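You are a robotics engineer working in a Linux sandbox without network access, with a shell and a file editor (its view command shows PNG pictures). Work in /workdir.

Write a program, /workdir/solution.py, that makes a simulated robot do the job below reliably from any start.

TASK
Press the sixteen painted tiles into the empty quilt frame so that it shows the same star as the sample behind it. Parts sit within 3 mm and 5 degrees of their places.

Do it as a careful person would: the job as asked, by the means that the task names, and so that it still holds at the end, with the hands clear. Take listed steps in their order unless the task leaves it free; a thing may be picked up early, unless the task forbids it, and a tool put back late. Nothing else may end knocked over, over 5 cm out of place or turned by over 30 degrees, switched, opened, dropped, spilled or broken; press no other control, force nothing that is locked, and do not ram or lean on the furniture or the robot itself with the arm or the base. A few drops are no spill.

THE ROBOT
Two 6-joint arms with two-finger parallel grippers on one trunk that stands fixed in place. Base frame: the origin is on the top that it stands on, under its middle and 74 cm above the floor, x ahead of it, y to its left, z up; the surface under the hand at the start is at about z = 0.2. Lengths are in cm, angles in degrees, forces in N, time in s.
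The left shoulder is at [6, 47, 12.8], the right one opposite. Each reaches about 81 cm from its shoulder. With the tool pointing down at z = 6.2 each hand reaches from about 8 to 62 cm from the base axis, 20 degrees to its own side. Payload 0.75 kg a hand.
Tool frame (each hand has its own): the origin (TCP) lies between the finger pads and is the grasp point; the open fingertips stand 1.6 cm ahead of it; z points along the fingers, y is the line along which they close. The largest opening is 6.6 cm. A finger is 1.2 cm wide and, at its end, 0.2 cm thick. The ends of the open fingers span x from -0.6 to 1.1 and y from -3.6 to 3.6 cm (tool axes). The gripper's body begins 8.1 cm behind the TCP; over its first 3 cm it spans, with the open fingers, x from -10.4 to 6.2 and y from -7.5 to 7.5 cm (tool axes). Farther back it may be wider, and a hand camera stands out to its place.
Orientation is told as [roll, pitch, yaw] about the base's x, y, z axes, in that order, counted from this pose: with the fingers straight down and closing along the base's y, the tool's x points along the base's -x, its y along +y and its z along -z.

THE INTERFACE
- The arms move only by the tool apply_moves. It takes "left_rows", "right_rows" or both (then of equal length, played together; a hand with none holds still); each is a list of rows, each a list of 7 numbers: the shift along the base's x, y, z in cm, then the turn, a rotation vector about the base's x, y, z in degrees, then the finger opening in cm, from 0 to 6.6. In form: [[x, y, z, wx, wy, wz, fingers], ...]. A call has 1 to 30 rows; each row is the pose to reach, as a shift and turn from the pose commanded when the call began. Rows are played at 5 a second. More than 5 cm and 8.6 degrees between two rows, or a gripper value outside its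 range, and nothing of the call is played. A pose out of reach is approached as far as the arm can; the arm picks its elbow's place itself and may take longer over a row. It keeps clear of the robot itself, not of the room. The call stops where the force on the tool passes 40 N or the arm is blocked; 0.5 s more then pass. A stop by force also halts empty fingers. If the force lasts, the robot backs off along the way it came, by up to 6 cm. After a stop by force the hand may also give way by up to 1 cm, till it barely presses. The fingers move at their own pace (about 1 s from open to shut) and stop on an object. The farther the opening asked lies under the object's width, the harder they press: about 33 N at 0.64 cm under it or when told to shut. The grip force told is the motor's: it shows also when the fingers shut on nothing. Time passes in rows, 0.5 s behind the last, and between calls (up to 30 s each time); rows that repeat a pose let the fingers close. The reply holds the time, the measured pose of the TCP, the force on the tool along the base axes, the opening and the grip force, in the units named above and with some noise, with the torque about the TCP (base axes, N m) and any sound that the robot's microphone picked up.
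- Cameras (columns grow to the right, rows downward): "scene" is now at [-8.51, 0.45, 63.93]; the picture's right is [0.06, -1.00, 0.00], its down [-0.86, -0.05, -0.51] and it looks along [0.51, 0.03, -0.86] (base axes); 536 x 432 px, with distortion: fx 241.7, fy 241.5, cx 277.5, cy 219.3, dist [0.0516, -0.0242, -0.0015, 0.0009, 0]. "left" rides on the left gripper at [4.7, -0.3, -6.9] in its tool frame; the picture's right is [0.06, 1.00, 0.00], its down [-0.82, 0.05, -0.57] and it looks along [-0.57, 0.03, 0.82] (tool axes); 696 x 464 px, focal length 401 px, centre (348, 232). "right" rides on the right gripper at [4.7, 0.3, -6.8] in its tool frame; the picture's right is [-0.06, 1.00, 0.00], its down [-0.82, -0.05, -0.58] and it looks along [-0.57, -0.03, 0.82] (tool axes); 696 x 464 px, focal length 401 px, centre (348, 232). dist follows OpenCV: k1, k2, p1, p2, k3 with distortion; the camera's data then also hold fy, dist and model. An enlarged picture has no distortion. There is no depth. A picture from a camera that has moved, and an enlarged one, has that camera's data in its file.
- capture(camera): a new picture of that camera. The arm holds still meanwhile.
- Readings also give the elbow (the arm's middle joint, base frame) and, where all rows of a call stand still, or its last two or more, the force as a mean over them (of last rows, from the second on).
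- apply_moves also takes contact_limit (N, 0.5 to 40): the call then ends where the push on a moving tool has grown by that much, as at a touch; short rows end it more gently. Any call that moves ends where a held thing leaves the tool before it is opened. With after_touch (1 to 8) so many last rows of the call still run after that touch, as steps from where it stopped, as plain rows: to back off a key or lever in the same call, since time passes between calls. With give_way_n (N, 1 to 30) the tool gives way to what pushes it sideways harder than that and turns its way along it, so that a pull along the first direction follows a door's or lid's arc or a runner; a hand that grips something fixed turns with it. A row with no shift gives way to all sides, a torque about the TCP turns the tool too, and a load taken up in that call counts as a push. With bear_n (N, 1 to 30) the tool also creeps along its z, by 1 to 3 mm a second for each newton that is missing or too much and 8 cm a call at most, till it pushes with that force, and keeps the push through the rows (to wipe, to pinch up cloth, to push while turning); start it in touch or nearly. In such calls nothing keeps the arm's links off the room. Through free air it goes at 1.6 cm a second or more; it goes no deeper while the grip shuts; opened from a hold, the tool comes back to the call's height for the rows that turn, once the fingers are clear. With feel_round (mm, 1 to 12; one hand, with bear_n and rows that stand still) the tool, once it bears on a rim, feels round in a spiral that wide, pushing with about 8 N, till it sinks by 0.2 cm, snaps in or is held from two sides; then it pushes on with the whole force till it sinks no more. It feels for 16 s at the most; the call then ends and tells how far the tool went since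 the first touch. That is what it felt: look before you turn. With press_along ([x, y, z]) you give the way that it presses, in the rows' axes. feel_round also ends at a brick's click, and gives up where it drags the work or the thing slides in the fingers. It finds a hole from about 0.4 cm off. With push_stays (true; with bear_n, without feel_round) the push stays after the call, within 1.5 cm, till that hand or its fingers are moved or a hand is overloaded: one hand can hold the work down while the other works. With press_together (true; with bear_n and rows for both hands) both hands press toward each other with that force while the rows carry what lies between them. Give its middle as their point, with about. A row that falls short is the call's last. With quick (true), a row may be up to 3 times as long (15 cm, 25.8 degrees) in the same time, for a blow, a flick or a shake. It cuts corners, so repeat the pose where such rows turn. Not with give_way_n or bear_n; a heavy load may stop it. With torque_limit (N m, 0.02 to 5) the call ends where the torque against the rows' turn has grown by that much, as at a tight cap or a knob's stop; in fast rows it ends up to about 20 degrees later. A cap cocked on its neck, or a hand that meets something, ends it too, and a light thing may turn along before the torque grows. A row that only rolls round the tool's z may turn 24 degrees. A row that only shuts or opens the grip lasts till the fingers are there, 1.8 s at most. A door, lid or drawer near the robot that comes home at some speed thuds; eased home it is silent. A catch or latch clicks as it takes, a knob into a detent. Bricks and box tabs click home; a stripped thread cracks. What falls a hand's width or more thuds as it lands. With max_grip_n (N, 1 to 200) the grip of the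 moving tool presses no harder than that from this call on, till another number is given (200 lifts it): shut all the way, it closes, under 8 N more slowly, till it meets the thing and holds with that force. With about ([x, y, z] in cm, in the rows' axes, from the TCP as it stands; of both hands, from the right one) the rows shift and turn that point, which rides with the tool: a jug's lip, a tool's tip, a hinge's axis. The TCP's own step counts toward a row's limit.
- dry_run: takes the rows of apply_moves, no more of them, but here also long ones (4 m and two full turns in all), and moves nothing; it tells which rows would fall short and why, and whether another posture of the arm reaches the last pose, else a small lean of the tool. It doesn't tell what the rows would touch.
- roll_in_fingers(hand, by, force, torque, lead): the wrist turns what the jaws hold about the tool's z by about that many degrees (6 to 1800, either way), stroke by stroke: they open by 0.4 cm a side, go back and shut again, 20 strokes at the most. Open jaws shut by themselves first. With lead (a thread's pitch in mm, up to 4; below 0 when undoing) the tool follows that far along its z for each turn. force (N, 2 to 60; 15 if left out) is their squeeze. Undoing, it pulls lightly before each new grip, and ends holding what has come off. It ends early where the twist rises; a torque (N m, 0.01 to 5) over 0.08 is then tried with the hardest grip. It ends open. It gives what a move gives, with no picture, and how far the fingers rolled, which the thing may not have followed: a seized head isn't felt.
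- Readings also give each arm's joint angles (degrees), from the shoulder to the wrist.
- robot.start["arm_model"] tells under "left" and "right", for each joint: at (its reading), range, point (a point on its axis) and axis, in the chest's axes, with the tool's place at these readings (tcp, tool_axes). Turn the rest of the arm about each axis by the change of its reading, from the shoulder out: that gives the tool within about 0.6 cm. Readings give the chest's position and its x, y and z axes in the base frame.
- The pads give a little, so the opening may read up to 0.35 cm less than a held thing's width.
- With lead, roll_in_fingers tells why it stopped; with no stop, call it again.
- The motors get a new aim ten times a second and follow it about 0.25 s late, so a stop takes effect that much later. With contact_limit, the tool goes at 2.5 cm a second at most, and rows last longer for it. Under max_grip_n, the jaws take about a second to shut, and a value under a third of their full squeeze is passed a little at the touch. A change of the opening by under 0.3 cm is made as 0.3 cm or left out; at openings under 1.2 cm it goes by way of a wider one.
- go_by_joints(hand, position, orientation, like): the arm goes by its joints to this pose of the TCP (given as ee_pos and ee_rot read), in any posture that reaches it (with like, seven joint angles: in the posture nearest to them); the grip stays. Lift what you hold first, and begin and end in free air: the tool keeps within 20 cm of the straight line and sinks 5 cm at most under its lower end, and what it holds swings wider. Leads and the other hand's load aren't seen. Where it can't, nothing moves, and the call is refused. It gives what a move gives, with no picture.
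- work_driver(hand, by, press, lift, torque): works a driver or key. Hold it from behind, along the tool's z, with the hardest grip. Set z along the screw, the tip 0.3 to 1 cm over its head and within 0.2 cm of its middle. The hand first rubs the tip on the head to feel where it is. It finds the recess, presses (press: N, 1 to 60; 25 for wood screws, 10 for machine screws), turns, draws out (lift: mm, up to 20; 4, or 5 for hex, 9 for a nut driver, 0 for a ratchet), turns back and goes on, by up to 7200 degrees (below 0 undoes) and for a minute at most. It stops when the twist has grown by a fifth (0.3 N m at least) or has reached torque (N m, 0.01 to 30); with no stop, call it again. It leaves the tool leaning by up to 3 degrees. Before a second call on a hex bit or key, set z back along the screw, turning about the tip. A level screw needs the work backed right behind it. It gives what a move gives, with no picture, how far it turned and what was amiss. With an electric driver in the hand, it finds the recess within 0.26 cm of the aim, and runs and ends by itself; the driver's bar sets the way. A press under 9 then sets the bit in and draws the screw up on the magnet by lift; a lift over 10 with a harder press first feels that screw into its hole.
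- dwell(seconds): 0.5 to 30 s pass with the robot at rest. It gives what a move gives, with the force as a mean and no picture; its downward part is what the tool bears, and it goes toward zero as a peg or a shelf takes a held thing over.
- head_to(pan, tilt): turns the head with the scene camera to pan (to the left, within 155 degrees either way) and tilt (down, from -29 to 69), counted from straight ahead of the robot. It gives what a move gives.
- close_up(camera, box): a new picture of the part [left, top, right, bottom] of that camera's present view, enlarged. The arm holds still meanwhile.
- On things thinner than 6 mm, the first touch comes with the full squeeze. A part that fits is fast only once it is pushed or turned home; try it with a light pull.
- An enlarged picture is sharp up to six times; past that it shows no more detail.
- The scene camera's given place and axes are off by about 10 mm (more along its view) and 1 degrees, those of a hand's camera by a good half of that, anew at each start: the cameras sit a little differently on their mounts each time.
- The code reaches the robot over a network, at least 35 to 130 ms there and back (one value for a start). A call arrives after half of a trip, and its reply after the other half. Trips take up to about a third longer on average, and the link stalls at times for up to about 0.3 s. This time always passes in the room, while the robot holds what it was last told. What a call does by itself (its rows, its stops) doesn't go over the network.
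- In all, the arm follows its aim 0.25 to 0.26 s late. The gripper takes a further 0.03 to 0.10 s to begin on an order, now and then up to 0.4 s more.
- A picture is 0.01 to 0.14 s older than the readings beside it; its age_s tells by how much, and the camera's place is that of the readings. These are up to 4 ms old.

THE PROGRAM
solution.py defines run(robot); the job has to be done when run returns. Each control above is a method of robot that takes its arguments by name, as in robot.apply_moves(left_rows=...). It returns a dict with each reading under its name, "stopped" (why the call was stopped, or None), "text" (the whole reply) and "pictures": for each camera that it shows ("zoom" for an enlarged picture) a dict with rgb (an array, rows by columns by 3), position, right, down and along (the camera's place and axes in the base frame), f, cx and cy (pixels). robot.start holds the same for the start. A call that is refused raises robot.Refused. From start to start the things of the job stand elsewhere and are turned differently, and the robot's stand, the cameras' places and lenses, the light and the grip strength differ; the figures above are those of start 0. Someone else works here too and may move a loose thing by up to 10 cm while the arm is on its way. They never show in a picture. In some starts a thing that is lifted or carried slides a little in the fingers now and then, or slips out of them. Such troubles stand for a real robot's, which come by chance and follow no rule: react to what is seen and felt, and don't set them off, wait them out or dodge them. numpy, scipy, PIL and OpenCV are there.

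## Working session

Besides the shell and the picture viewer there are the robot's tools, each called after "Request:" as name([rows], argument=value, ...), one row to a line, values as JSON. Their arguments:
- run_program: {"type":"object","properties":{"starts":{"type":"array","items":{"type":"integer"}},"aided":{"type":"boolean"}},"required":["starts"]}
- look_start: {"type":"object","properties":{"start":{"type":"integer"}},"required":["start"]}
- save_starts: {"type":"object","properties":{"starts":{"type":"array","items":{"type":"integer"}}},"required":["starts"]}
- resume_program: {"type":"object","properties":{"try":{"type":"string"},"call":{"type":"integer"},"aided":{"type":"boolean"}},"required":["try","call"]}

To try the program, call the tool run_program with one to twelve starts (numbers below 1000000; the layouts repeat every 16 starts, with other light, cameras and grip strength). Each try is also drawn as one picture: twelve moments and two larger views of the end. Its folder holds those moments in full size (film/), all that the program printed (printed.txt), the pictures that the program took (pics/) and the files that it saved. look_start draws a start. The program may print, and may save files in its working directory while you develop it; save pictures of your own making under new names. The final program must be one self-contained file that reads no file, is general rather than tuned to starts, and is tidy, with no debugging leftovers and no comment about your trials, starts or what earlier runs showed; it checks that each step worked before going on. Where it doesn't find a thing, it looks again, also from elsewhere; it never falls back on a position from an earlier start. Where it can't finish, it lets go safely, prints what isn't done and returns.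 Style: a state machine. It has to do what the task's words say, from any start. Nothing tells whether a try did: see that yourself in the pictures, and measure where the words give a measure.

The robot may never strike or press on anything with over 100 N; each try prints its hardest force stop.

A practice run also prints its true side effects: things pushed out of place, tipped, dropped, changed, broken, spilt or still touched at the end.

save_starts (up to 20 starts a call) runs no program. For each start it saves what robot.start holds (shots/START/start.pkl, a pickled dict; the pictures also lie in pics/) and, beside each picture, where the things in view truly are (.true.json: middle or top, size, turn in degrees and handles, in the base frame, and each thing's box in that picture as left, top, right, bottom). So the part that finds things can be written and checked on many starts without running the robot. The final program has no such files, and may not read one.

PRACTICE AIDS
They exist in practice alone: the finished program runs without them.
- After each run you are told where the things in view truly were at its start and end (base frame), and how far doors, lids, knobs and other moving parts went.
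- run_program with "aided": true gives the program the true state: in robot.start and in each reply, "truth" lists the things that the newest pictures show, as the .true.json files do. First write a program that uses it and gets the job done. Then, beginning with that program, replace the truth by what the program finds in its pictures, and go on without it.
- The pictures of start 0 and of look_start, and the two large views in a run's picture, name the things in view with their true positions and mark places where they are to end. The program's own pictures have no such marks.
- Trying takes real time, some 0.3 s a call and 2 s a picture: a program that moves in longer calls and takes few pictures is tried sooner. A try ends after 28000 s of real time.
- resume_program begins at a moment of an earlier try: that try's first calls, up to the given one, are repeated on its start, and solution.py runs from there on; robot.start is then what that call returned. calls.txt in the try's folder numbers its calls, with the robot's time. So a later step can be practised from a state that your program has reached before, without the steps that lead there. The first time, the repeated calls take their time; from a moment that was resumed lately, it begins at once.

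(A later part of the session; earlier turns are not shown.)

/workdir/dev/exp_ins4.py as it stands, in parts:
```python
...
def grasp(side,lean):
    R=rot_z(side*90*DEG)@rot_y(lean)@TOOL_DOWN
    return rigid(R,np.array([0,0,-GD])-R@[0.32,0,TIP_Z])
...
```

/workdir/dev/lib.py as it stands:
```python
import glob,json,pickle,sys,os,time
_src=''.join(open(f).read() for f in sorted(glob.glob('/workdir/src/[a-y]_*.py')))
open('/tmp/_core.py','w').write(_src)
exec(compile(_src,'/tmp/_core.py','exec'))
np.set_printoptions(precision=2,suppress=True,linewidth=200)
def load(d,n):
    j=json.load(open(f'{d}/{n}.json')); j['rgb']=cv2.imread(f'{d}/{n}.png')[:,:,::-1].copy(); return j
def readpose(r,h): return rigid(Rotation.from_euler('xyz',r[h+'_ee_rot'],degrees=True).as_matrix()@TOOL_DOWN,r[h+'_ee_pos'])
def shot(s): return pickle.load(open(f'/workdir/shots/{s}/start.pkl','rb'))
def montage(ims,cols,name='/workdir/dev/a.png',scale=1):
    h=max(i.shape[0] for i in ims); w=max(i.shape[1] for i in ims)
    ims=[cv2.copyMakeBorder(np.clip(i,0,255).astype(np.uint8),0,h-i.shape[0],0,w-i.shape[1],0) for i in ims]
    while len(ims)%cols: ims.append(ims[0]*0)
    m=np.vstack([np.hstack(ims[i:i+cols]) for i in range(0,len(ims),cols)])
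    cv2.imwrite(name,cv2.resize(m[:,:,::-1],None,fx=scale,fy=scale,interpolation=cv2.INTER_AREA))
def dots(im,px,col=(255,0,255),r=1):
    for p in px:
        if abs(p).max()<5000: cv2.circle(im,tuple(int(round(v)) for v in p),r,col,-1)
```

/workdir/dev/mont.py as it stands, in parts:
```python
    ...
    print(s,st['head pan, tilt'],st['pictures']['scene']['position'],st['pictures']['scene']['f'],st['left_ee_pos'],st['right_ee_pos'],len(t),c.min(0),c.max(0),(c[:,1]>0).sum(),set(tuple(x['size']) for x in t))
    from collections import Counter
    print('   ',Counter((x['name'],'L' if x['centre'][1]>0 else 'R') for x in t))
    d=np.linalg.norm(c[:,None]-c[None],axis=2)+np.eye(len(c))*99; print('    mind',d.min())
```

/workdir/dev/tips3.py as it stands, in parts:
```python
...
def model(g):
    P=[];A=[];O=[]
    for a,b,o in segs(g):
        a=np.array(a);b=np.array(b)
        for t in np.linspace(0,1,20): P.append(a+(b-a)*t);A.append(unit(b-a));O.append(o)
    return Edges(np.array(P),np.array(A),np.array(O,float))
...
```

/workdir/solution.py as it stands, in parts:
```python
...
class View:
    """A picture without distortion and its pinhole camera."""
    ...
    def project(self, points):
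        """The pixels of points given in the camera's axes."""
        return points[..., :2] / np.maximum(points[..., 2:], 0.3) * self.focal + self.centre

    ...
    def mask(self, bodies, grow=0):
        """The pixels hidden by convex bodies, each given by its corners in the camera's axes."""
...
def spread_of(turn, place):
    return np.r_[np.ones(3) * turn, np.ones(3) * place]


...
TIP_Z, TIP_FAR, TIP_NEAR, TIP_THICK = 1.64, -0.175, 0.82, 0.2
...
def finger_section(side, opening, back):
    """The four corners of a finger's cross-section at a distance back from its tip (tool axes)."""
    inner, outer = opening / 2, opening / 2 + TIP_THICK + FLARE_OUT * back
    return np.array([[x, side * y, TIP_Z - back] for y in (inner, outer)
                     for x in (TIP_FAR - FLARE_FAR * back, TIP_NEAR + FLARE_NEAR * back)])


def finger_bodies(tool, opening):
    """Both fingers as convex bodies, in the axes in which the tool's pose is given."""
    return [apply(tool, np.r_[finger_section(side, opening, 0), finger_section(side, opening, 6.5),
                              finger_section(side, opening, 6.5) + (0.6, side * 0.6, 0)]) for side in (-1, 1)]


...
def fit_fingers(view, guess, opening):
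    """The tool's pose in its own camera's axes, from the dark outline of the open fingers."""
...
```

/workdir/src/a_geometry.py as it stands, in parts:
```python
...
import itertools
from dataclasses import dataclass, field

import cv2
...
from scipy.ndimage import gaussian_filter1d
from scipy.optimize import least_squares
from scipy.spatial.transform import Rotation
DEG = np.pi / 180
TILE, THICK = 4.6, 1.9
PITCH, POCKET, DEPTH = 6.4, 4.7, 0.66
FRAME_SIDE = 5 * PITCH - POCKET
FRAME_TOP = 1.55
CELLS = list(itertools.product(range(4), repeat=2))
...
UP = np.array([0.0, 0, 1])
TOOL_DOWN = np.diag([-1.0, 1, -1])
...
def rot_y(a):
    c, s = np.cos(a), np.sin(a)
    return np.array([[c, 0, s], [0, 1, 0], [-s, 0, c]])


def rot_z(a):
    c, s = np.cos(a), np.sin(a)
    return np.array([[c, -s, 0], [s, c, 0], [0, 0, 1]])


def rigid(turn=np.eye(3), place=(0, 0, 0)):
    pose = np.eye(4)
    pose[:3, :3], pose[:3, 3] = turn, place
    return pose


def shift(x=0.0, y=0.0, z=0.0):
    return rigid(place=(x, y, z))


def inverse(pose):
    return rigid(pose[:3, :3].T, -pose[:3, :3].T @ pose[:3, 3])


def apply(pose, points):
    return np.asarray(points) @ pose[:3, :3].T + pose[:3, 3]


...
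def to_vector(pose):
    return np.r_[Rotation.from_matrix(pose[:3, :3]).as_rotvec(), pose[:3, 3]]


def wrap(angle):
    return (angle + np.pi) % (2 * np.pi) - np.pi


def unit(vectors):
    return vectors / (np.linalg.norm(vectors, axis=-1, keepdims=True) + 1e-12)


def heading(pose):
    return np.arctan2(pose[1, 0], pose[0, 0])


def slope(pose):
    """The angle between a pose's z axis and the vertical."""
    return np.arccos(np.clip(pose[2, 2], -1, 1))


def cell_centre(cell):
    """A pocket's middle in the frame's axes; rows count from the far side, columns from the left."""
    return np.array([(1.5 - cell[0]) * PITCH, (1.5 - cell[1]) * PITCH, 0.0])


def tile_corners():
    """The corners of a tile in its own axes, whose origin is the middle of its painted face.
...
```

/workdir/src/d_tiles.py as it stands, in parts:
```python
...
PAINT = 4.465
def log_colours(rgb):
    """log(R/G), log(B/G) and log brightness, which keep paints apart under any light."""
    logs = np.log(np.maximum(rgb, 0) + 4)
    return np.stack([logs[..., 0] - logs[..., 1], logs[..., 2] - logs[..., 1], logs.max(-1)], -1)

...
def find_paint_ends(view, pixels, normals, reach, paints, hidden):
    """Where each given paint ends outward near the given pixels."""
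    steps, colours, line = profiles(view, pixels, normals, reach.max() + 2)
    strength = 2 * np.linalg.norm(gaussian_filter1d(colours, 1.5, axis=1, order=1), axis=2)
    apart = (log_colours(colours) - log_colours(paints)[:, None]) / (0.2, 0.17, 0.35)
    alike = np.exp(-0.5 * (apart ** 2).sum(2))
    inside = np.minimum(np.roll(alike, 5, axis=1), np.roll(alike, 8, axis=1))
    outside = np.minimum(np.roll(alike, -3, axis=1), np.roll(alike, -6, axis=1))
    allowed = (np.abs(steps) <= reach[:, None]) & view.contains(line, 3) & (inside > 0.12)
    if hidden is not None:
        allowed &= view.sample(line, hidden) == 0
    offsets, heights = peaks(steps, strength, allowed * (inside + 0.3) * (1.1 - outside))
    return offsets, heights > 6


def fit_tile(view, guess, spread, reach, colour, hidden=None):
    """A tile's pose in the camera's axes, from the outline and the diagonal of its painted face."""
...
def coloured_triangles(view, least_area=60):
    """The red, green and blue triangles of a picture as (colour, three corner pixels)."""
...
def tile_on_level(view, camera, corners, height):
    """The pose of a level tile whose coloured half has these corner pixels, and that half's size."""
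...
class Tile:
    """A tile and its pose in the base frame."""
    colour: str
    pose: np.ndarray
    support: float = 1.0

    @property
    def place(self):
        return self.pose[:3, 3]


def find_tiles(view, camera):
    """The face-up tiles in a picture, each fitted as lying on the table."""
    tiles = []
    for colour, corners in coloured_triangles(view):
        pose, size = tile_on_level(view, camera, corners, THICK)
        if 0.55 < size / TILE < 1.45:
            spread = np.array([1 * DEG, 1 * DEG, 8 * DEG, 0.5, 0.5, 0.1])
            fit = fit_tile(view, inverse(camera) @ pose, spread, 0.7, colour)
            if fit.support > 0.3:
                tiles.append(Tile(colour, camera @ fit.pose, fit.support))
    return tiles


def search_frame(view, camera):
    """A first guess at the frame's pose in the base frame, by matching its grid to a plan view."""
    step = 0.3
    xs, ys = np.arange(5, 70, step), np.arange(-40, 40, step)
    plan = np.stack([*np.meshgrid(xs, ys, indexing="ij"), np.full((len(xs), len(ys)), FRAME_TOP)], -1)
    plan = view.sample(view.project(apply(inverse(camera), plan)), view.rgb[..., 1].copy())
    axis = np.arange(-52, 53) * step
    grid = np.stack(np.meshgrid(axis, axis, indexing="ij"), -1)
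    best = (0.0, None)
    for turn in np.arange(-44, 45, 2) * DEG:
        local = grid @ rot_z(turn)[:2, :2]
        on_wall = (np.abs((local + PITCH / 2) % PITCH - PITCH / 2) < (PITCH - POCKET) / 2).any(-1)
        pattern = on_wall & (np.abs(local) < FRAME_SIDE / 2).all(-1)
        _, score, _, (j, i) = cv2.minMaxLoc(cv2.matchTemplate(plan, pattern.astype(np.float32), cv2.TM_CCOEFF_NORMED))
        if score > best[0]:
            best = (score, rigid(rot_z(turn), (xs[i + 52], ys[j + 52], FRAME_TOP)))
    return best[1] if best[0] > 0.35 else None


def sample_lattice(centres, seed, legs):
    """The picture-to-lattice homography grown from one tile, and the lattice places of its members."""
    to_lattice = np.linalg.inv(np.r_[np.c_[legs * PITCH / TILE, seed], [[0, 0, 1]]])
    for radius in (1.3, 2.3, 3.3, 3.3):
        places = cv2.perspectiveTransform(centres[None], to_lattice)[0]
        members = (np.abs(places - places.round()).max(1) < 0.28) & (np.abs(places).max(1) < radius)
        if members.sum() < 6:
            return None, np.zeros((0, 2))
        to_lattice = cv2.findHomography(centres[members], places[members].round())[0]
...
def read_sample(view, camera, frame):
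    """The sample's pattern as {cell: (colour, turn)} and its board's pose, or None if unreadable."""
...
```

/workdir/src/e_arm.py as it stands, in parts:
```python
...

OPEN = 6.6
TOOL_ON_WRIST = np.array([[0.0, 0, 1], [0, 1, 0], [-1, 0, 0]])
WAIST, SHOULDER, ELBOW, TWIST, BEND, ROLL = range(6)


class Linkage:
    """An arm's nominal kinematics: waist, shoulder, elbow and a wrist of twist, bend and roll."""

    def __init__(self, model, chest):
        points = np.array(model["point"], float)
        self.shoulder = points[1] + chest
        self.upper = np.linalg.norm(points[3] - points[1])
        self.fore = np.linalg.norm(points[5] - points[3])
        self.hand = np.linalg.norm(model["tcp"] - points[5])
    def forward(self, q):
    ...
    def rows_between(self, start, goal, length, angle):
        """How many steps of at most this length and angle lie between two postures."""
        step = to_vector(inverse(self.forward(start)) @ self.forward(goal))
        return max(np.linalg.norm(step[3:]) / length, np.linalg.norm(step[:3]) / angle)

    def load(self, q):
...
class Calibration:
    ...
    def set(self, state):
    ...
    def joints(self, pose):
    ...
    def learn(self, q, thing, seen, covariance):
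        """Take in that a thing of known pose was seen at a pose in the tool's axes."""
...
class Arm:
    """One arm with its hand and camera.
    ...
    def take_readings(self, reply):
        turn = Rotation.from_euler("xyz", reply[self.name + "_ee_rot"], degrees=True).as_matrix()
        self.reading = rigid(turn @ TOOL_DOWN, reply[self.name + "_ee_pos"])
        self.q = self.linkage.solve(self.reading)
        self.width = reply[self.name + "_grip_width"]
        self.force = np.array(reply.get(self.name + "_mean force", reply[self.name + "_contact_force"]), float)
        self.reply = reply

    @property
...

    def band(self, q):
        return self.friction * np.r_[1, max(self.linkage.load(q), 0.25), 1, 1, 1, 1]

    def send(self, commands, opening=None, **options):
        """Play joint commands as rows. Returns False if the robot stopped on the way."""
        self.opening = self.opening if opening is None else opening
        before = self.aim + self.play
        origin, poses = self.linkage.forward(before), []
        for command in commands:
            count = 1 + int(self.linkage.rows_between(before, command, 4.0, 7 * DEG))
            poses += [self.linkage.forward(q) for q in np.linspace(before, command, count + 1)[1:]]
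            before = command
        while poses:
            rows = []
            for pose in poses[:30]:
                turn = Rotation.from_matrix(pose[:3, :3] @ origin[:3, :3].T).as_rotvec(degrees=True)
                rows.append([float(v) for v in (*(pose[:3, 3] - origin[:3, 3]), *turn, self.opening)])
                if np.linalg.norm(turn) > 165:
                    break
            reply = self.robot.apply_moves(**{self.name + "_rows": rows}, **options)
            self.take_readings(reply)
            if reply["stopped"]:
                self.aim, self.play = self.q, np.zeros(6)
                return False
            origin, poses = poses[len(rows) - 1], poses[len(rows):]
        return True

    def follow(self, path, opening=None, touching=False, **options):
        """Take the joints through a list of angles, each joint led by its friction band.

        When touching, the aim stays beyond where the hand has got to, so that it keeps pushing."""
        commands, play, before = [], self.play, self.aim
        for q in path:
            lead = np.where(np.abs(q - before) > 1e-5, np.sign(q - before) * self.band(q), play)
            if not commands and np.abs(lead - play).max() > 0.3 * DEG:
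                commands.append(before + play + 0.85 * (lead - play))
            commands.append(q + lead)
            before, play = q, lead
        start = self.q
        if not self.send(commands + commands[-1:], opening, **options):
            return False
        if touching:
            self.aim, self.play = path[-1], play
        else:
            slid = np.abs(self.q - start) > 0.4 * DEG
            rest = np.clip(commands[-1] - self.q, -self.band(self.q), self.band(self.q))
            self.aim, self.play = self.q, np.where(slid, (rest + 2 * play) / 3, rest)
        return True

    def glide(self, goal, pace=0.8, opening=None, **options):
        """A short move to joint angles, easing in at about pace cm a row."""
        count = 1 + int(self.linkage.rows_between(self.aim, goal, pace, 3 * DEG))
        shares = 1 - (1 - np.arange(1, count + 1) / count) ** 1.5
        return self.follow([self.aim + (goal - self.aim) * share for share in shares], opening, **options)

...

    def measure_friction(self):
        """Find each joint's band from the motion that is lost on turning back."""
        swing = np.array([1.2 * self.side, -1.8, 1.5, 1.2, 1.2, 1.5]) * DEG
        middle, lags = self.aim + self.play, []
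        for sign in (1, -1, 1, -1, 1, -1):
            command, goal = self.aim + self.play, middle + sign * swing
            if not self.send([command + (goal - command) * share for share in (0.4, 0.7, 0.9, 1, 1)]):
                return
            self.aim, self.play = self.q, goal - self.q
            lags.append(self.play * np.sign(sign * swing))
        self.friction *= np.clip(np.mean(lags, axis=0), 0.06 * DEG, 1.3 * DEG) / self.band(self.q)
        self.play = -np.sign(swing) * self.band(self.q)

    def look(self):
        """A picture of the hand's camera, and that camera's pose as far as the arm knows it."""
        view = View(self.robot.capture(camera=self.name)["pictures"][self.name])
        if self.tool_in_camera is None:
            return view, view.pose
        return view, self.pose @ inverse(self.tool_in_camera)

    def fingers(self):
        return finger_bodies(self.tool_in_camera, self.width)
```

```bash
cd /workdir && python3 - <<'E'
g=open('src/a_geometry.py').read()
g=g.replace('''from dataclasses import dataclass, field
''','''from collections import Counter
from dataclasses import dataclass, field
from enum import Enum, auto
''').replace('import least_squares','import linear_sum_assignment')
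g=g.replace('''def cell_centre(cell):''','''def apart(one, other):
    """The distance and the angle between two poses."""
    step = to_vector(inverse(one) @ other)
    return np.linalg.norm(step[3:]), np.linalg.norm(step[:3])


def box_points(low, high, counts):
    return np.array(list(itertools.product(*map(np.linspace, low, high, counts))))


def box_gap(points, low, high):
    """How near points come to a box; below zero if one lies inside."""
    beyond = np.maximum(np.subtract(low, points), np.subtract(points, high))
    return (np.linalg.norm(np.maximum(beyond, 0), axis=1) + np.minimum(beyond.max(1), 0)).min()


def cell_centre(cell):''')
open('src/a_geometry.py','w').write(g)

d=open('src/d_tiles.py').read()
d=d.replace('''    apart = (log_colours(colours)''','''    unlike = (log_colours(colours)''').replace('(apart ** 2)','(unlike ** 2)')
a=d.index('def find_tiles('); b=d.index('def search_frame(')
d=d[:a]+'''def find_tiles(view, camera):
    """The face-up tiles in a distant picture, each fitted as lying on the table."""
    tiles = []
    for colour, corners in coloured_triangles(view):
        pose, size = tile_on_level(view, camera, corners, THICK)
        if 0.6 < size / PAINT < 1.4:
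            spread = np.array([1 * DEG, 1 * DEG, 8 * DEG, 0.5, 0.5, 0.1])
            fits = [fit_tile(view, inverse(camera) @ pose, spread * (lean, lean, 1, 1, 1, 1), 0.7, colour)
                    for lean in (1, 15)]
            fit = fits[1] if fits[1].support > fits[0].support + 0.2 else fits[0]
            if fit.support > 0.45:
                tiles.append(Tile(colour, camera @ fit.pose, fit.support))
    return tiles


def find_near_tiles(view, camera, hidden, expected):
    """The tiles in a hand's picture, however they lie; one expected tile is also sought directly."""
    guesses = [(expected.colour, expected.pose, reach) for reach in (0.35, 1.2)]
    for colour, corners in coloured_triangles(view, 1500):
        size = tile_on_level(view, camera, corners, THICK)[1]
        height = camera[2, 3] - (camera[2, 3] - THICK) * PAINT / max(size, 1)
        guesses.append((colour, tile_on_level(view, camera, corners, height)[0], 0.7))
    tiles = []
    for colour, pose, reach in guesses:
        for lean in (2 * DEG, 15 * DEG):
            spread = np.array([lean, lean, 8 * DEG, 1, 1, 0.8])
            fit = fit_tile(view, inverse(camera) @ pose, spread, reach, colour, hidden)
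            if fit.support > 0.5:
                tiles.append(Tile(colour, camera @ fit.pose, fit.support))
            if fit.support > 0.75:
                break
    return distinct(tiles)


def distinct(tiles):
    """The best sighting of each tile."""
    kept = []
    for tile in sorted(tiles, key=lambda tile: -tile.support):
        if all(np.linalg.norm(tile.place - other.place) > 2 for other in kept):
            kept.append(tile)
    return kept


'''+d[b:]
open('src/d_tiles.py','w').write(d)

s=open('src/e_arm.py').read()
s=s.replace('''class Linkage:''','''class Interrupted(Exception):
    """A move ended early: the hand met something or lost what it held."""


class Linkage:''')
s=s.replace('''        step = to_vector(inverse(self.forward(start)) @ self.forward(goal))
        return max(np.linalg.norm(step[3:]) / length, np.linalg.norm(step[:3]) / angle)
''','''        return max(np.divide(apart(self.forward(start), self.forward(goal)), (length, angle)))
''')
s=s.replace('''        self.force = np.array(reply.get(self.name + "_mean force", reply[self.name + "_contact_force"]), float)
        self.reply = reply
''','')
s=s.replace('''    def band(self, q):''','''    @property
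    def holding(self):
        return self.opening == SHUT and self.width > 1

    def band(self, q):''').replace('OPEN = 6.6','OPEN, SHUT = 6.6, 0.0')
s=s.replace('''    def send(self, commands, opening=None, **options):
        """Play joint commands as rows. Returns False if the robot stopped on the way."""''','''    def send(self, commands, opening=None):
        """Play joint commands as rows."""''')
s=s.replace('''rows}, **options)''','''rows})''').replace('''                return False
            origin, poses = poses[len(rows) - 1], poses[len(rows):]
        return True
''','''                raise Interrupted(reply["stopped"])
            origin, poses = poses[len(rows) - 1], poses[len(rows):]
''')
s=s.replace('touching=False, **options):','touching=False):').replace('''        if not self.send(commands + commands[-1:], opening, **options):
            return False
''','''        self.send(commands + commands[-1:], opening)
''').replace('''/ 3, rest)
        return True
''','''/ 3, rest)
''')
a=s.index('    def glide('); b=s.index('    def measure_friction')
s=s[:a]+'''    def glide(self, pose, pace=0.8, opening=None, touching=False):
        """A short move to a pose, easing in at about pace cm a row."""
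        goal = self.model.joints(pose)
        if not within_limits(goal, 8 * DEG) or np.abs(goal - self.aim).max() > 60 * DEG:
            raise Interrupted("the pose is out of reach")
        count = 1 + int(self.linkage.rows_between(self.aim, goal, pace, 3 * DEG))
        shares = 1 - (1 - np.arange(1, count + 1) / count) ** 1.5
        self.follow([self.aim + (goal - self.aim) * share for share in shares], opening, touching)

    def settle(self, pose, tolerance, pace=0.8):
        """Glide to a pose, and again while the readings miss it. Tells whether it got there."""
        for _ in range(3):
            self.glide(pose, pace)
            distance, angle = apart(self.pose, pose)
            if distance < tolerance and angle < 1.5 * DEG:
                return True
        return distance < 2 * tolerance

    def rise(self, height):
        """Go straight up; where that is beyond reach, draw in toward the shoulder as well."""
        inward = unit((self.linkage.shoulder - self.pose[:3, 3]) * (1, 1, 0))
        poses = (rigid(place=height * UP + back * inward) @ self.pose for back in np.arange(0, 6, 0.5))
        self.glide(next((pose for pose in poses if self.model.joints(pose)[ELBOW] > 20 * DEG), self.pose))

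    def relax(self):
        """Take back the push, so that the hand stays where it is when the fingers open."""
        command = self.aim + self.play
        q = self.q
        self.send([command + (q - command) * share for share in (0.5, 0.85, 1, 1)])
        self.aim, self.play = self.q, q - self.q

    def set_fingers(self, opening):
        self.send([self.aim + self.play], opening)

'''+s[b:]
s=s.replace('''            if not self.send([command + (goal - command) * share for share in (0.4, 0.7, 0.9, 1, 1)]):
                return
''','''            self.send([command + (goal - command) * share for share in (0.4, 0.7, 0.9, 1, 1)])
''')
s=s.replace('''class Interrupted(''','''LOWEST = np.array([-165, -150, 22, -110, 12, -165]) * DEG
HIGHEST = np.array([165, -14, 156, 110, 118, 165]) * DEG


def within_limits(q, slack=0.0):
    return bool((q > LOWEST - slack).all() and (q < HIGHEST + slack).all())


class Interrupted(''').replace('range(6)\n\n\nLOWEST','range(6)\nLOWEST')
a=s.index('    def look(self')
s=s[:a]+'''    def look(self):
        return View(self.robot.capture(camera=self.name)["pictures"][self.name])

    @property
    def camera(self):
        return self.pose @ inverse(self.tool_in_camera)

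    def fingers(self):
        return finger_bodies(self.tool_in_camera, self.width)


'''
open('src/e_arm.py','w').write(s)
E
cat > src/f_table.py <<'E'
# ---------------------------------------------------------------- the table, and what to move where

GRIP_DEPTH = 1.0
APPROACH_OPENING, RELEASE_OPENING = 5.8, 5.5
HOVER = 5.0
RELAY_EFFORT = 9.0
LEANS = np.array([0, -10, 10, -19, 19, -27, 27]) * DEG
TIP = np.array([(TIP_FAR + TIP_NEAR) / 2, 0, TIP_Z])
HAND_POINTS = np.r_[box_points((-10.4, -7.5, -11.1), (6.2, 7.5, -8.1), (6, 5, 2)),
                    box_points((-6, -5, -21), (6, 5, -14), (3, 3, 2)),
                    box_points((3, -2.5, -9), (8, 2.5, -5), (2, 2, 2))]
FINGER_POINTS = np.concatenate([finger_section(side, APPROACH_OPENING, back)
                                for side in (-1, 1) for back in (0, 0.5, 1, 1.6, 2.4, 3.2)])


def grasp_pose(side, lean):
    """The tool's pose in a tile's axes for a grip on two opposite sides, leaning along them."""
    turn = rot_z(side * 90 * DEG) @ rot_y(lean) @ TOOL_DOWN
    return rigid(turn, (0.5 * abs(np.sin(lean)) - GRIP_DEPTH) * UP - turn @ TIP)


GRASPS = [grasp_pose(side, lean) for side in range(4) for lean in LEANS]
LEAN_EFFORTS = np.tile((LEANS / (16 * DEG)) ** 2, 4)


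@dataclass
class Job:
    """One tile's move to a pocket, or to a free spot on the table if cell is None."""
    tile: Tile
    arm: Arm
    grasp: np.ndarray
    target: np.ndarray
    cell: tuple = None


class Table:
    """What is known of the frame, the sample and the tiles, and how the hands can get at them."""

    def __init__(self):
        self.frame = self.board = self.pattern = None
        self.loose, self.filled = [], set()
        self.setbacks = []

    def seat(self, cell):
        """The pose of the tile that belongs in a pocket, when it is home."""
        return self.frame @ rigid(rot_z(self.pattern[cell][1]), cell_centre(cell) + (THICK - DEPTH) * UP)

    def seated_poses(self):
        """The filled pockets' tiles, in the frame's axes."""
        return [inverse(self.frame) @ self.seat(cell) for cell in self.filled]

    def open_cells(self):
        return [cell for cell in CELLS if cell not in self.filled]

    def pocket_under(self, tile):
        """The pocket that a tile sits in with the sample's colour and turn, pressed home or not."""
        for cell in CELLS:
            off = inverse(self.seat(cell)) @ tile.pose
            if tile.colour == self.pattern[cell][0] and np.abs(off[:2, 3]).max() < 0.22 and off[2, 3] < 0.45 \
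                    and abs(heading(off)) < 3.5 * DEG and slope(off) < 7 * DEG:
                return cell
        return None

    def over_frame(self, place, margin=0.0):
        return np.abs(apply(inverse(self.frame), place)[:2]).max() < FRAME_SIDE / 2 + margin

    def on_sample(self, eye, place):
        """Whether the sight line from an eye to a place meets the sample's tiles."""
        eye, place = apply(inverse(self.board), [eye, place])
        return np.abs((eye + (place - eye) * eye[2] / (eye[2] - place[2]))[:2]).max() < 2 * PITCH

    def clear_height(self, without=None):
        """A height at which a carried tile or the fingertips pass over everything."""
        tops = [apply(tile.pose, tile_corners())[:, 2].max() for tile in self.loose if tile is not without]
        return max(tops + [FRAME_TOP + THICK - DEPTH]) + 2.0

    def hand_gap(self, arm, pose):
        """How near the hand's body comes to the head's post, the arm's base, the sample or the work."""
        points = apply(pose, HAND_POINTS)
        gaps = [np.hypot(*points[:, :2].T).min() - 4.5, points[:, 2].min() - 3.5,
                np.hypot(*(points - arm.linkage.shoulder)[:, :2].T).min() - 7.5]
        if self.board is not None:
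            gaps.append(box_gap(apply(inverse(self.board), points), (-16, -14.5, -25), (21, 14.5, 0)))
        return min(gaps)

    def finger_gap(self, pose, without):
        """How near the open fingers come to the table, the frame or any tile but one."""
        points, half = apply(pose, FINGER_POINTS), FRAME_SIDE / 2
        poses = [tile.pose for tile in self.loose if tile is not without] + [self.seat(cell) for cell in self.filled]
        gaps = [box_gap(apply(inverse(other), points), (-TILE / 2, -TILE / 2, -THICK), (TILE / 2, TILE / 2, 0))
                for other in poses if np.linalg.norm(other[:3, 3] - pose[:3, 3]) < 10]
        rim = box_gap(apply(inverse(self.frame), points), (-half, -half, -5), (half, half, 0))
        return min(gaps + [rim + 0.35 * self.over_frame(pose[:3, 3], -1), points[:, 2].min()])

    def effort(self, arm, pose, without=None):
        """How awkward it is to grip or let go with the tool at a pose; infinite where it can't be done."""
        q = arm.model.joints(shift(z=HOVER) @ pose)
        if not within_limits(q, -5 * DEG) or not within_limits(arm.model.joints(pose), -5 * DEG):
            return np.inf
        hand, fingers = self.hand_gap(arm, pose), self.finger_gap(pose, without)
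        if hand < 0.5 or fingers < 0.05:
            return np.inf
        outside = np.abs(apply(pose, HAND_POINTS)[:, :2]).max(0) - (56, 52)
        failures = sum(distance < 2 and angle < 25 * DEG and 1 + (angle < 6 * DEG)
                       for distance, angle in (apart(pose, failed) for failed in self.setbacks))
        return (max(0, 48 - q[ELBOW] / DEG) / 13) ** 2 + max(0, abs(q[ROLL]) / DEG - 140) / 20 \
            + max(0, 3 - hand) ** 2 / 2 + (max(0, 0.6 - fingers) / 0.22) ** 2 \
            + 0.2 * outside.clip(0).sum() + 3 * failures

    def efforts(self, arms, pose, without=None):
        """The effort for each arm and grasp of a tile at a pose."""
        return np.array([[self.effort(arm, pose @ grasp, without) for grasp in GRASPS] for arm in arms]) \
            + LEAN_EFFORTS / 2

    def is_free(self, place, without, room):
        return all(np.linalg.norm((tile.place - place)[:2]) > room for tile in self.loose if tile is not without)

    def covers(self, cell, without):
        """Whether a loose tile, other than the given one, lies in the way of a pocket."""
        return any(self.over_frame(tile.place, 1.5) and np.linalg.norm((tile.place - self.seat(cell)[:3, 3])[:2]) < 7
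                   for tile in self.loose if tile is not without)

    def free_spots(self, without):
        """Bare places on the table round the frame, the nearest to the robot's middle line first."""
        places = [place for place in box_points((13, -33, THICK), (40, 33, THICK), (10, 23, 1))
                  if not self.over_frame(place, 5) and self.is_free(place, without, 8)]
        return sorted(places, key=lambda place: abs(place[1]) + 0.4 * place[0])

    def next_job(self, arms, last_arm):
        """The easiest move in the best matching of the loose tiles to the open pockets."""
        cells, tiles = self.open_cells(), self.loose
        picks = [self.efforts(arms, tile.pose, tile) for tile in tiles]
        puts = {}
        costs = np.full((len(cells), len(tiles)), 1000.0)
        for (i, cell), (j, tile) in itertools.product(enumerate(cells), enumerate(tiles)):
            if tile.colour == self.pattern[cell][0]:
                if cell not in puts or self.over_frame(tile.place, 3):
                    puts[cell, tile] = self.efforts(arms, self.seat(cell), tile)
                puts[cell, tile] = puts[cell, tile] if (cell, tile) in puts else puts[cell]
                if not self.over_frame(tile.place, 3):
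                    puts[cell] = puts[cell, tile]
                costs[i, j] = min((picks[j] + puts[cell, tile]).min(), RELAY_EFFORT) + 5 * (1 - tile.support) \
                    - 20 * (self.pocket_under(tile) == cell)
        pairs = [(cells[i], tiles[j], picks[j]) for i, j in zip(*linear_sum_assignment(costs)) if costs[i, j] < 1000]
        switch = np.array([[2.0 * (arm is not last_arm)] for arm in arms])
        direct, relayed = [], []
        for cell, tile, pick in pairs:
            total = pick + puts[cell, tile] + (np.inf if self.covers(cell, tile) else 0)
            a, g = np.unravel_index(total.argmin(), total.shape)
            job = Job(tile, arms[a], GRASPS[g], self.seat(cell), cell)
            if total[a, g] < RELAY_EFFORT:
                direct.append((total[a, g] + switch[a, 0] - 10 * self.over_frame(tile.place), job))
            else:
                relayed.append((total[a, g], job, pick))
        if direct:
            return min(direct, key=lambda option: option[0])[1]
        for total, job, pick in sorted(relayed, key=lambda option: option[2].min()):
            effort, relay = self.relay(arms, job, pick)
            if effort + 2 < total:
                return relay
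            if np.isfinite(total):
                return job
        return None

    def relay(self, arms, job, pick):
        """The easiest move to a spot on the table from which the tile can go on to its pocket."""
        put = self.efforts(arms, job.target, job.tile)
        best = (np.inf, None)
        for count, place in enumerate(self.free_spots(job.tile)):
            for turn in np.arange(3) * 30 * DEG:
                efforts = self.efforts(arms, rigid(rot_z(turn), place), job.tile)
                for quarter in range(4):
                    there = np.roll(efforts, -quarter * len(LEANS), axis=1)
                    total = pick + there + (there + put).min()
                    a, g = np.unravel_index(total.argmin(), total.shape)
                    if total[a, g] < best[0]:
                        spot = rigid(rot_z(turn + quarter * 90 * DEG), place)
                        best = (total[a, g], Job(job.tile, arms[a], GRASPS[g], spot))
            if best[0] < count / 6:
                break
        return best

    def route(self, arm, goal):
        """The joint angles along a clear way to a pose: straight, or turning the hand in the open."""
        routes = []
        for detour in (0, 0.5, 1):
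            poses = sweep(arm, goal, detour)
            path = np.array([arm.model.joints(pose) for pose in poses])
            beyond = np.maximum(LOWEST - path, path - HIGHEST).clip(0).max() / DEG
            jump = np.abs(np.diff(np.r_[[arm.q], path], axis=0)).max() > 45 * DEG
            gaps = [self.hand_gap(arm, pose) for pose in [arm.pose] + poses]
            tight = max(0, min(2.5, gaps[0], gaps[-1]) - 0.2 - min(gaps))
            routes.append((beyond + 100 * jump + 3 * tight + 0.1 * detour, list(path)))
        return min(routes, key=lambda route: route[0])[1]


def sweep(arm, goal, detour):
    """Tool poses from the present one to a goal, turning the way that the roll joint allows.

    The way bends toward the open space beside the frame by the share detour, and turns there."""
    start = arm.pose

    def bearing(place):
        return np.arctan2(*(place - arm.linkage.shoulder)[1::-1])

    change = arm.model.joints(goal) - arm.q
    turn, by_joints = goal[:3, :3] @ start[:3, :3].T, change[WAIST] - change[ROLL]
    yaw = by_joints + wrap(np.arctan2(turn[1, 0] - turn[0, 1], turn[0, 0] + turn[1, 1]) - by_joints)
    lean = Rotation.from_matrix(start[:3, :3].T @ rot_z(-yaw) @ goal[:3, :3]).as_rotvec()
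    first, last = start[:3, 3], goal[:3, 3]
    roll = yaw - bearing(last) + bearing(first)
    knots = [np.r_[place + share * ((28, 22 * arm.side, place[2]) - place), turned]
             for place, share, turned in ((first, 0, 0), (first, detour, 0), (last, detour, 1), (last, 0, 1))]
    poses = []
    for one, other in zip(knots, knots[1:]):
        angle = (other[3] - one[3]) * np.hypot(roll, np.linalg.norm(lean))
        angle = np.hypot(angle, bearing(other[:3]) - bearing(one[:3]))
        rows = max(np.linalg.norm(other[:3] - one[:3]) / 2.5, angle / (5 * DEG))
        for share in np.linspace(0, 1, int(rows) + 3)[1:] if rows > 0.01 else ():
            *place, turned = one + (other - one) * (1 - (1 - share) ** 1.3)
            swing = rot_z(bearing(np.array(place)) - bearing(first) + turned * roll)
            poses.append(rigid(swing @ start[:3, :3] @ Rotation.from_rotvec(turned * lean).as_matrix(), place))
    return poses or [goal]


E
cat > src/z_run.py <<'E'
# ---------------------------------------------------------------- the state machine

HEAD_POSES = [(0, 55), (0, 62), (12, 50), (-12, 50)]
PARKING = [(25, 47, 25), (30, 50, 34)]
TILT = 6.5 * DEG
DIP = TILE * np.sin(TILT)
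MOST_STEPS, MOST_SURVEYS, MOST_RECOVERIES = 700, 30, 20


class State(Enum):
    SURVEY = auto()
    CALIBRATE = auto()
    PLAN = auto()
    APPROACH = auto()
    GRIP = auto()
    CARRY = auto()
    INSERT = auto()
    SET_DOWN = auto()
    RELEASE = auto()
    PRESS = auto()
    RECOVER = auto()
    FINISH = auto()
    DONE = auto()


class Quilter:
    """The job as a state machine: each state has a method of its name, which returns the next state."""

    def __init__(self, robot):
        self.robot = robot
        self.arms = [Arm(robot, "left"), Arm(robot, "right")]
        self.arm = self.arms[0]
        self.table = Table()
        self.uncalibrated = list(self.arms)
        self.mount = np.eye(4)
        self.job = self.held = None
        self.tries = self.surveys = self.idle_surveys = self.recoveries = 0
        self.fresh = False
        self.presses, self.doubts = Counter(), Counter()

    def run(self):
        state = State.SURVEY
        for step in itertools.count():
            if state is State.DONE:
                return
            if step == MOST_STEPS:
                state = State.FINISH
            try:
                state = getattr(self, state.name.lower())()
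            except (Interrupted, self.robot.Refused):
                self.recoveries += 1
                state = State.RECOVER if self.recoveries < MOST_RECOVERIES and step < MOST_STEPS else State.FINISH

    # ------------------------------------------------------------ moving

    def travel(self, arm, pose, opening=None):
        arm.follow(self.table.route(arm, pose), opening)

    def lift_clear(self, arm):
        """Raise the fingertips, or the tile between them, above everything on the table."""
        carried = arm is self.arm and self.held is not None
        lowest = apply(arm.pose @ self.held, tile_corners())[:, 2].min() if carried else apply(arm.pose, TIP)[2]
        height = self.table.clear_height(self.job.tile if carried else None) - lowest
        if height > 0.5:
            arm.rise(height)

    def park(self, arm, choice=0):
        pose = rigid(TOOL_DOWN, np.multiply(PARKING[choice % len(PARKING)], (1, arm.side, 1)))
        if apart(arm.pose, pose)[0] > 4:
            self.lift_clear(arm)
            self.travel(arm, pose, OPEN)

    def take_over(self, arm):
        """Let one arm work, with the other out of its way."""
        for other in self.arms:
            if other is not arm:
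                self.park(other)
        self.arm = arm
        self.lift_clear(arm)

    def above(self, target):
        """The pose at which the held tile is carried over a target."""
        height = self.table.clear_height(self.job.tile) + THICK - target[2, 3]
        return shift(z=height) @ target @ inverse(self.held)

    # ------------------------------------------------------------ looking

    def enlarge(self, view, low, high):
        """An enlarged scene picture of a box in the base frame."""
        pixels = view.project(apply(inverse(view.pose), box_points(low, high, (2, 2, 2))))
        box = np.clip([pixels.min(0), pixels.max(0)], 0, view.rgb.shape[1::-1])
        return View(self.robot.close_up(camera="scene", box=[int(v) for v in box.ravel()])["pictures"]["zoom"])

    def place_scene_camera(self, view):
        """Find the frame, or correct the scene camera's place by it. Tells whether the frame is known."""
        table = self.table
        camera = view.pose @ self.mount
        guess = search_frame(view, camera) if table.frame is None else table.frame
        if guess is not None:
            fit = fit_frame(view, inverse(camera) @ guess, spread_of(1.5 * DEG, 1.5), 1.0, CELLS,
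                            tiles=table.seated_poses())
            if fit.support > 0.65 and fit.count > 100:
                if table.frame is None:
                    seen = camera @ fit.pose
                    table.frame = rigid(rot_z(heading(seen)), (*seen[:2, 3], FRAME_TOP))
                self.mount = inverse(view.pose) @ table.frame @ inverse(fit.pose)
        return table.frame is not None

    def sort_tiles(self, tiles, eye):
        """Sort the tiles that the scene camera saw into those that are home and the loose ones."""
        table = self.table

        def at_height(tile, height):
            place = eye + (tile.place - eye) * (eye[2] - height) / (eye[2] - tile.place[2])
            return Tile(tile.colour, rigid(tile.pose[:3, :3], place), tile.support)

        table.loose, confirmed = [], set()
        for tile in tiles:
            seated = at_height(tile, FRAME_TOP + THICK - DEPTH)
            cell = table.pocket_under(seated)
            if cell in table.filled:
                confirmed.add(cell)
            elif cell is not None:
                table.loose.append(seated)
            elif table.over_frame(seated.place, 1):
                table.loose.append(at_height(tile, FRAME_TOP + THICK))
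            else:
                table.loose.append(tile)
        for cell in table.filled - confirmed:
            place = table.seat(cell)[:3, 3]
            covered = [tile for tile in table.loose if 1 < np.linalg.norm((tile.place - place)[:2]) < 6.5]
            if not covered:
                table.loose = [tile for tile in table.loose if np.linalg.norm((tile.place - place)[:2]) > 1]
                self.doubts[cell] += 1
                if self.doubts[cell] == 1:
                    table.filled.remove(cell)
                    table.loose.append(Tile(table.pattern[cell][0], table.seat(cell)))

    def sight_frame(self, view, guesses=(np.zeros(3),), reach=0.6, bodies=()):
        """Correct the arm's model by the frame in its camera's picture. Tells whether the frame showed."""
        arm, table = self.arm, self.table
        bodies = arm.fingers() + list(bodies) + [
            apply(inverse(arm.camera) @ tile.pose, tile_corners()) for tile in table.loose
            if self.held is None or tile is not self.job.tile]
        fit = max((fit_frame(view, inverse(arm.camera) @ table.frame @ rigid(place=guess),
                             spread_of(3 * reach * DEG, 1.5 * reach), reach, CELLS, bodies, table.seated_poses())
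                   for guess in guesses), key=lambda fit: fit.count * fit.support)
        if fit.support < 0.6 or fit.count < 40:
            return False
        arm.model.learn(arm.q, table.frame, inverse(arm.tool_in_camera) @ fit.pose, fit.covariance)
        return True

    def sight_tile(self, view):
        """Update the job's tile and its neighbours from a hand's picture. Tells whether it is there."""
        arm, table, tile = self.arm, self.table, self.job.tile
        seen = [other for other in find_near_tiles(view, arm.camera, view.mask(arm.fingers(), 3), tile)
                if 0.5 < other.place[2] < 6.5 and not table.on_sample(arm.camera[:3, 3], other.place)]
        found = False
        for other in seen:
            if slope(other.pose) < 5 * DEG and other.place[2] < THICK + 0.6:
                other.pose = rigid(rot_z(heading(other.pose)), other.place)
            known = min(table.loose, key=lambda known: np.linalg.norm(known.place - other.place))
            if known.colour == other.colour and np.linalg.norm((known.place - other.place)[:2]) < 2.5:
                if known is tile or np.linalg.norm(other.place - tile.place) < 10:
                    known.pose = other.pose
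                found |= known is tile
            elif not table.over_frame(other.place) and other.support > 0.7:
                table.loose.append(other)
        return found

    def sight_held(self, view):
        """Measure how the tile sits in the fingers. Tells whether it showed."""
        arm = self.arm
        hidden, guess = view.mask(arm.fingers()), arm.tool_in_camera @ self.held
        fit = fit_tile(view, guess, spread_of(5 * DEG, 0.5), 0.5, self.job.tile.colour, hidden)
        for lean, ahead in itertools.product((0, -15, 15, -30, 30), (0, -0.8, 0.8)):
            if fit.support > 0.7:
                break
            slid = rigid(rot_y(lean * DEG), TIP + (ahead, 0, 0)) @ rigid(place=-TIP) @ self.held
            other = fit_tile(view, arm.tool_in_camera @ slid, spread_of(10 * DEG, 0.8), 0.7,
                             self.job.tile.colour, hidden)
            fit = max(fit, other, key=lambda fit: fit.support)
        if fit.support > 0.5:
            self.held = inverse(arm.tool_in_camera) @ fit.pose
        return fit.support > 0.5

    def viewpoints(self, arm):
        """Poses from which a hand's camera sees the frame from different sides."""
        centre = self.table.frame[:3, 3]
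        outward = unit((centre - arm.linkage.shoulder) * (1, 1, 0))
        for turn, height in ((0, 15), (-65, 11), (65, 11), (-30, 13), (30, 13), (0, 10)):
            yaw = rot_z(np.arctan2(outward[1], outward[0]) + turn * DEG)
            place = centre - 0.7 * height * yaw[:, 0] + height * UP
            poses = (rigid(yaw @ TOOL_DOWN, place - back * outward) for back in range(0, 30, 2))
            pose = next((pose for pose in poses if self.table.hand_gap(arm, pose) > 6
                         and arm.model.joints(pose)[ELBOW] > 45 * DEG), None)
            if pose is not None:
                yield pose

    # ------------------------------------------------------------ the states

    def survey(self):
        """With the arms aside, find the frame, read the sample and map the tiles."""
        table = self.table
        if self.surveys >= MOST_SURVEYS or self.idle_surveys > len(HEAD_POSES):
            return State.FINISH
        for arm in self.arms:
            self.park(arm, self.idle_surveys)
        pan, tilt = HEAD_POSES[self.idle_surveys % len(HEAD_POSES)]
        self.surveys += 1
        self.idle_surveys += 1
        self.robot.head_to(pan=pan, tilt=tilt)
        whole = View(self.robot.capture(camera="scene")["pictures"]["scene"])
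        views = [self.enlarge(whole, (8, -28, 0), (62, 28, 0))]
        if not self.place_scene_camera(views[0]):
            return State.SURVEY
        camera = views[0].pose @ self.mount
        if table.pattern is None:
            x, y = table.frame[:2, 3]
            sample = read_sample(self.enlarge(whole, (x + 15, y - 30, 0), (x + 40, y + 30, 30)), camera, table.frame)
            if sample is None:
                return State.SURVEY
            table.pattern, table.board = sample
        views += [self.enlarge(whole, (2, 8 * side, 0), (62, 60 * side, 0)) for side in (1, -1)]
        tiles = distinct([tile for view in views for tile in find_tiles(view, camera)])
        self.sort_tiles([tile for tile in tiles if not table.on_sample(camera[:3, 3], tile.place)], camera[:3, 3])
        self.fresh = True
        return State.CALIBRATE if self.uncalibrated else State.PLAN

    def calibrate(self):
        """Learn an arm's friction, where its fingers are in its camera, and where that camera truly is."""
        arm = self.uncalibrated[0]
        self.take_over(arm)
        sightings = 0
        for index, pose in enumerate(self.viewpoints(arm)):
            self.travel(arm, pose, OPEN)
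            if index == 1:
                arm.measure_friction()
            view = arm.look()
            if arm.tool_in_camera is None:
                fit = fit_fingers(view, inverse(view.pose) @ arm.reading, arm.width)
                if fit.support < 0.5:
                    continue
                arm.tool_in_camera = fit.pose
            guesses = box_points((-2.4, -2.4, 0), (2.4, 2.4, 0), (3, 3, 1)) if not sightings else np.zeros((1, 3))
            sightings += self.sight_frame(view, guesses, 1.2)
            if sightings == 3:
                break
        if sightings < 2:
            return State.SURVEY
        self.uncalibrated.remove(arm)
        return State.CALIBRATE if self.uncalibrated else State.PLAN

    def plan(self):
        """Choose the next move; when none is left, look once more before ending."""
        table = self.table
        self.job = table.next_job(self.arms, self.arm) if table.open_cells() and table.loose else None
        if self.job is not None:
            self.fresh, self.tries = False, 0
            return State.APPROACH
        return State.FINISH if self.fresh and not table.open_cells() else State.SURVEY

    def approach(self):
        """Go above the tile and make sure that it is there and that the fingers have room."""
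        job, table = self.job, self.table
        self.take_over(job.arm)
        height = max(HOVER, table.clear_height() - apply(job.tile.pose @ job.grasp, TIP)[2])
        self.travel(job.arm, shift(z=height) @ job.tile.pose @ job.grasp, APPROACH_OPENING)
        view = job.arm.look()
        if table.over_frame(job.tile.place):
            self.sight_frame(view)
        if not self.sight_tile(view):
            table.setbacks.append(job.tile.pose @ job.grasp)
            return State.SURVEY
        if job.cell is not None and table.pocket_under(job.tile) == job.cell and self.presses[job.cell] < 3:
            return State.PRESS
        if np.isinf(table.effort(job.arm, job.tile.pose @ job.grasp, job.tile)):
            return State.PLAN
        return State.GRIP

    def grip(self):
        """Look again from just above the tile, go down round it and shut the fingers."""
        job, arm, table = self.job, self.arm, self.table
        pose = job.tile.pose @ job.grasp
        self.travel(arm, shift(z=arm.pose[2, 3] - pose[2, 3]) @ pose)
        arm.glide(shift(z=2.2) @ pose)
        if not self.sight_tile(arm.look()) or apart(pose, job.tile.pose @ job.grasp)[0] > 1:
            table.setbacks.append(pose)
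            return State.SURVEY
        pose = job.tile.pose @ job.grasp
        arm.settle(shift(z=1.5) @ pose, 0.25)
        if arm.settle(pose, 0.2, pace=0.4):
            self.held = inverse(arm.pose) @ job.tile.pose
            arm.set_fingers(SHUT)
            if abs(arm.width - TILE) < 0.4:
                return State.CARRY
            self.held = None
            arm.set_fingers(APPROACH_OPENING)
        table.setbacks.append(pose)
        return State.SURVEY

    def carry(self):
        """Take the tile above its target and measure both, the tile in the fingers and the frame."""
        job, arm, table = self.job, self.arm, self.table
        self.lift_clear(arm)
        self.travel(arm, self.above(job.target))
        view = arm.look()
        if not arm.holding:
            return State.RECOVER
        shown = self.sight_held(view)
        if job.cell is None:
            return State.SET_DOWN
        self.sight_frame(view, bodies=[apply(arm.tool_in_camera @ self.held, tile_corners())])
        self.tries += 1
        too_deep = apply(inverse(self.held), TIP)[2] < -1.5
        if self.tries <= 5 and not too_deep and self.entry_corners():
            return State.INSERT if shown else State.CARRY
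        table.setbacks.append(job.target @ job.grasp)
        return self.divert()

    def divert(self):
        """Make a free spot the held tile's target, so that it can be gripped anew."""
        job, arm, table = self.job, self.arm, self.table
        spots = [rigid(rot_z(turn), place) for place in table.free_spots(job.tile) for turn in np.arange(8) * 45 * DEG]
        job.cell, job.target = None, min(spots, key=lambda spot: 0.1 * apart(spot, job.target)[0]
                                         + table.effort(arm, spot @ inverse(self.held), job.tile))
        return State.CARRY

    def tilted(self, corner, push, height, tilt):
        """The tool's pose with the tile tilted to one corner, which is pushed outward and at a height over the rim."""
        turn = Rotation.from_rotvec(np.cross(UP, corner) * tilt).as_matrix()
        point = corner * TILE / 2
        bottom = rigid(turn, point + push * corner + height * UP - turn @ point)
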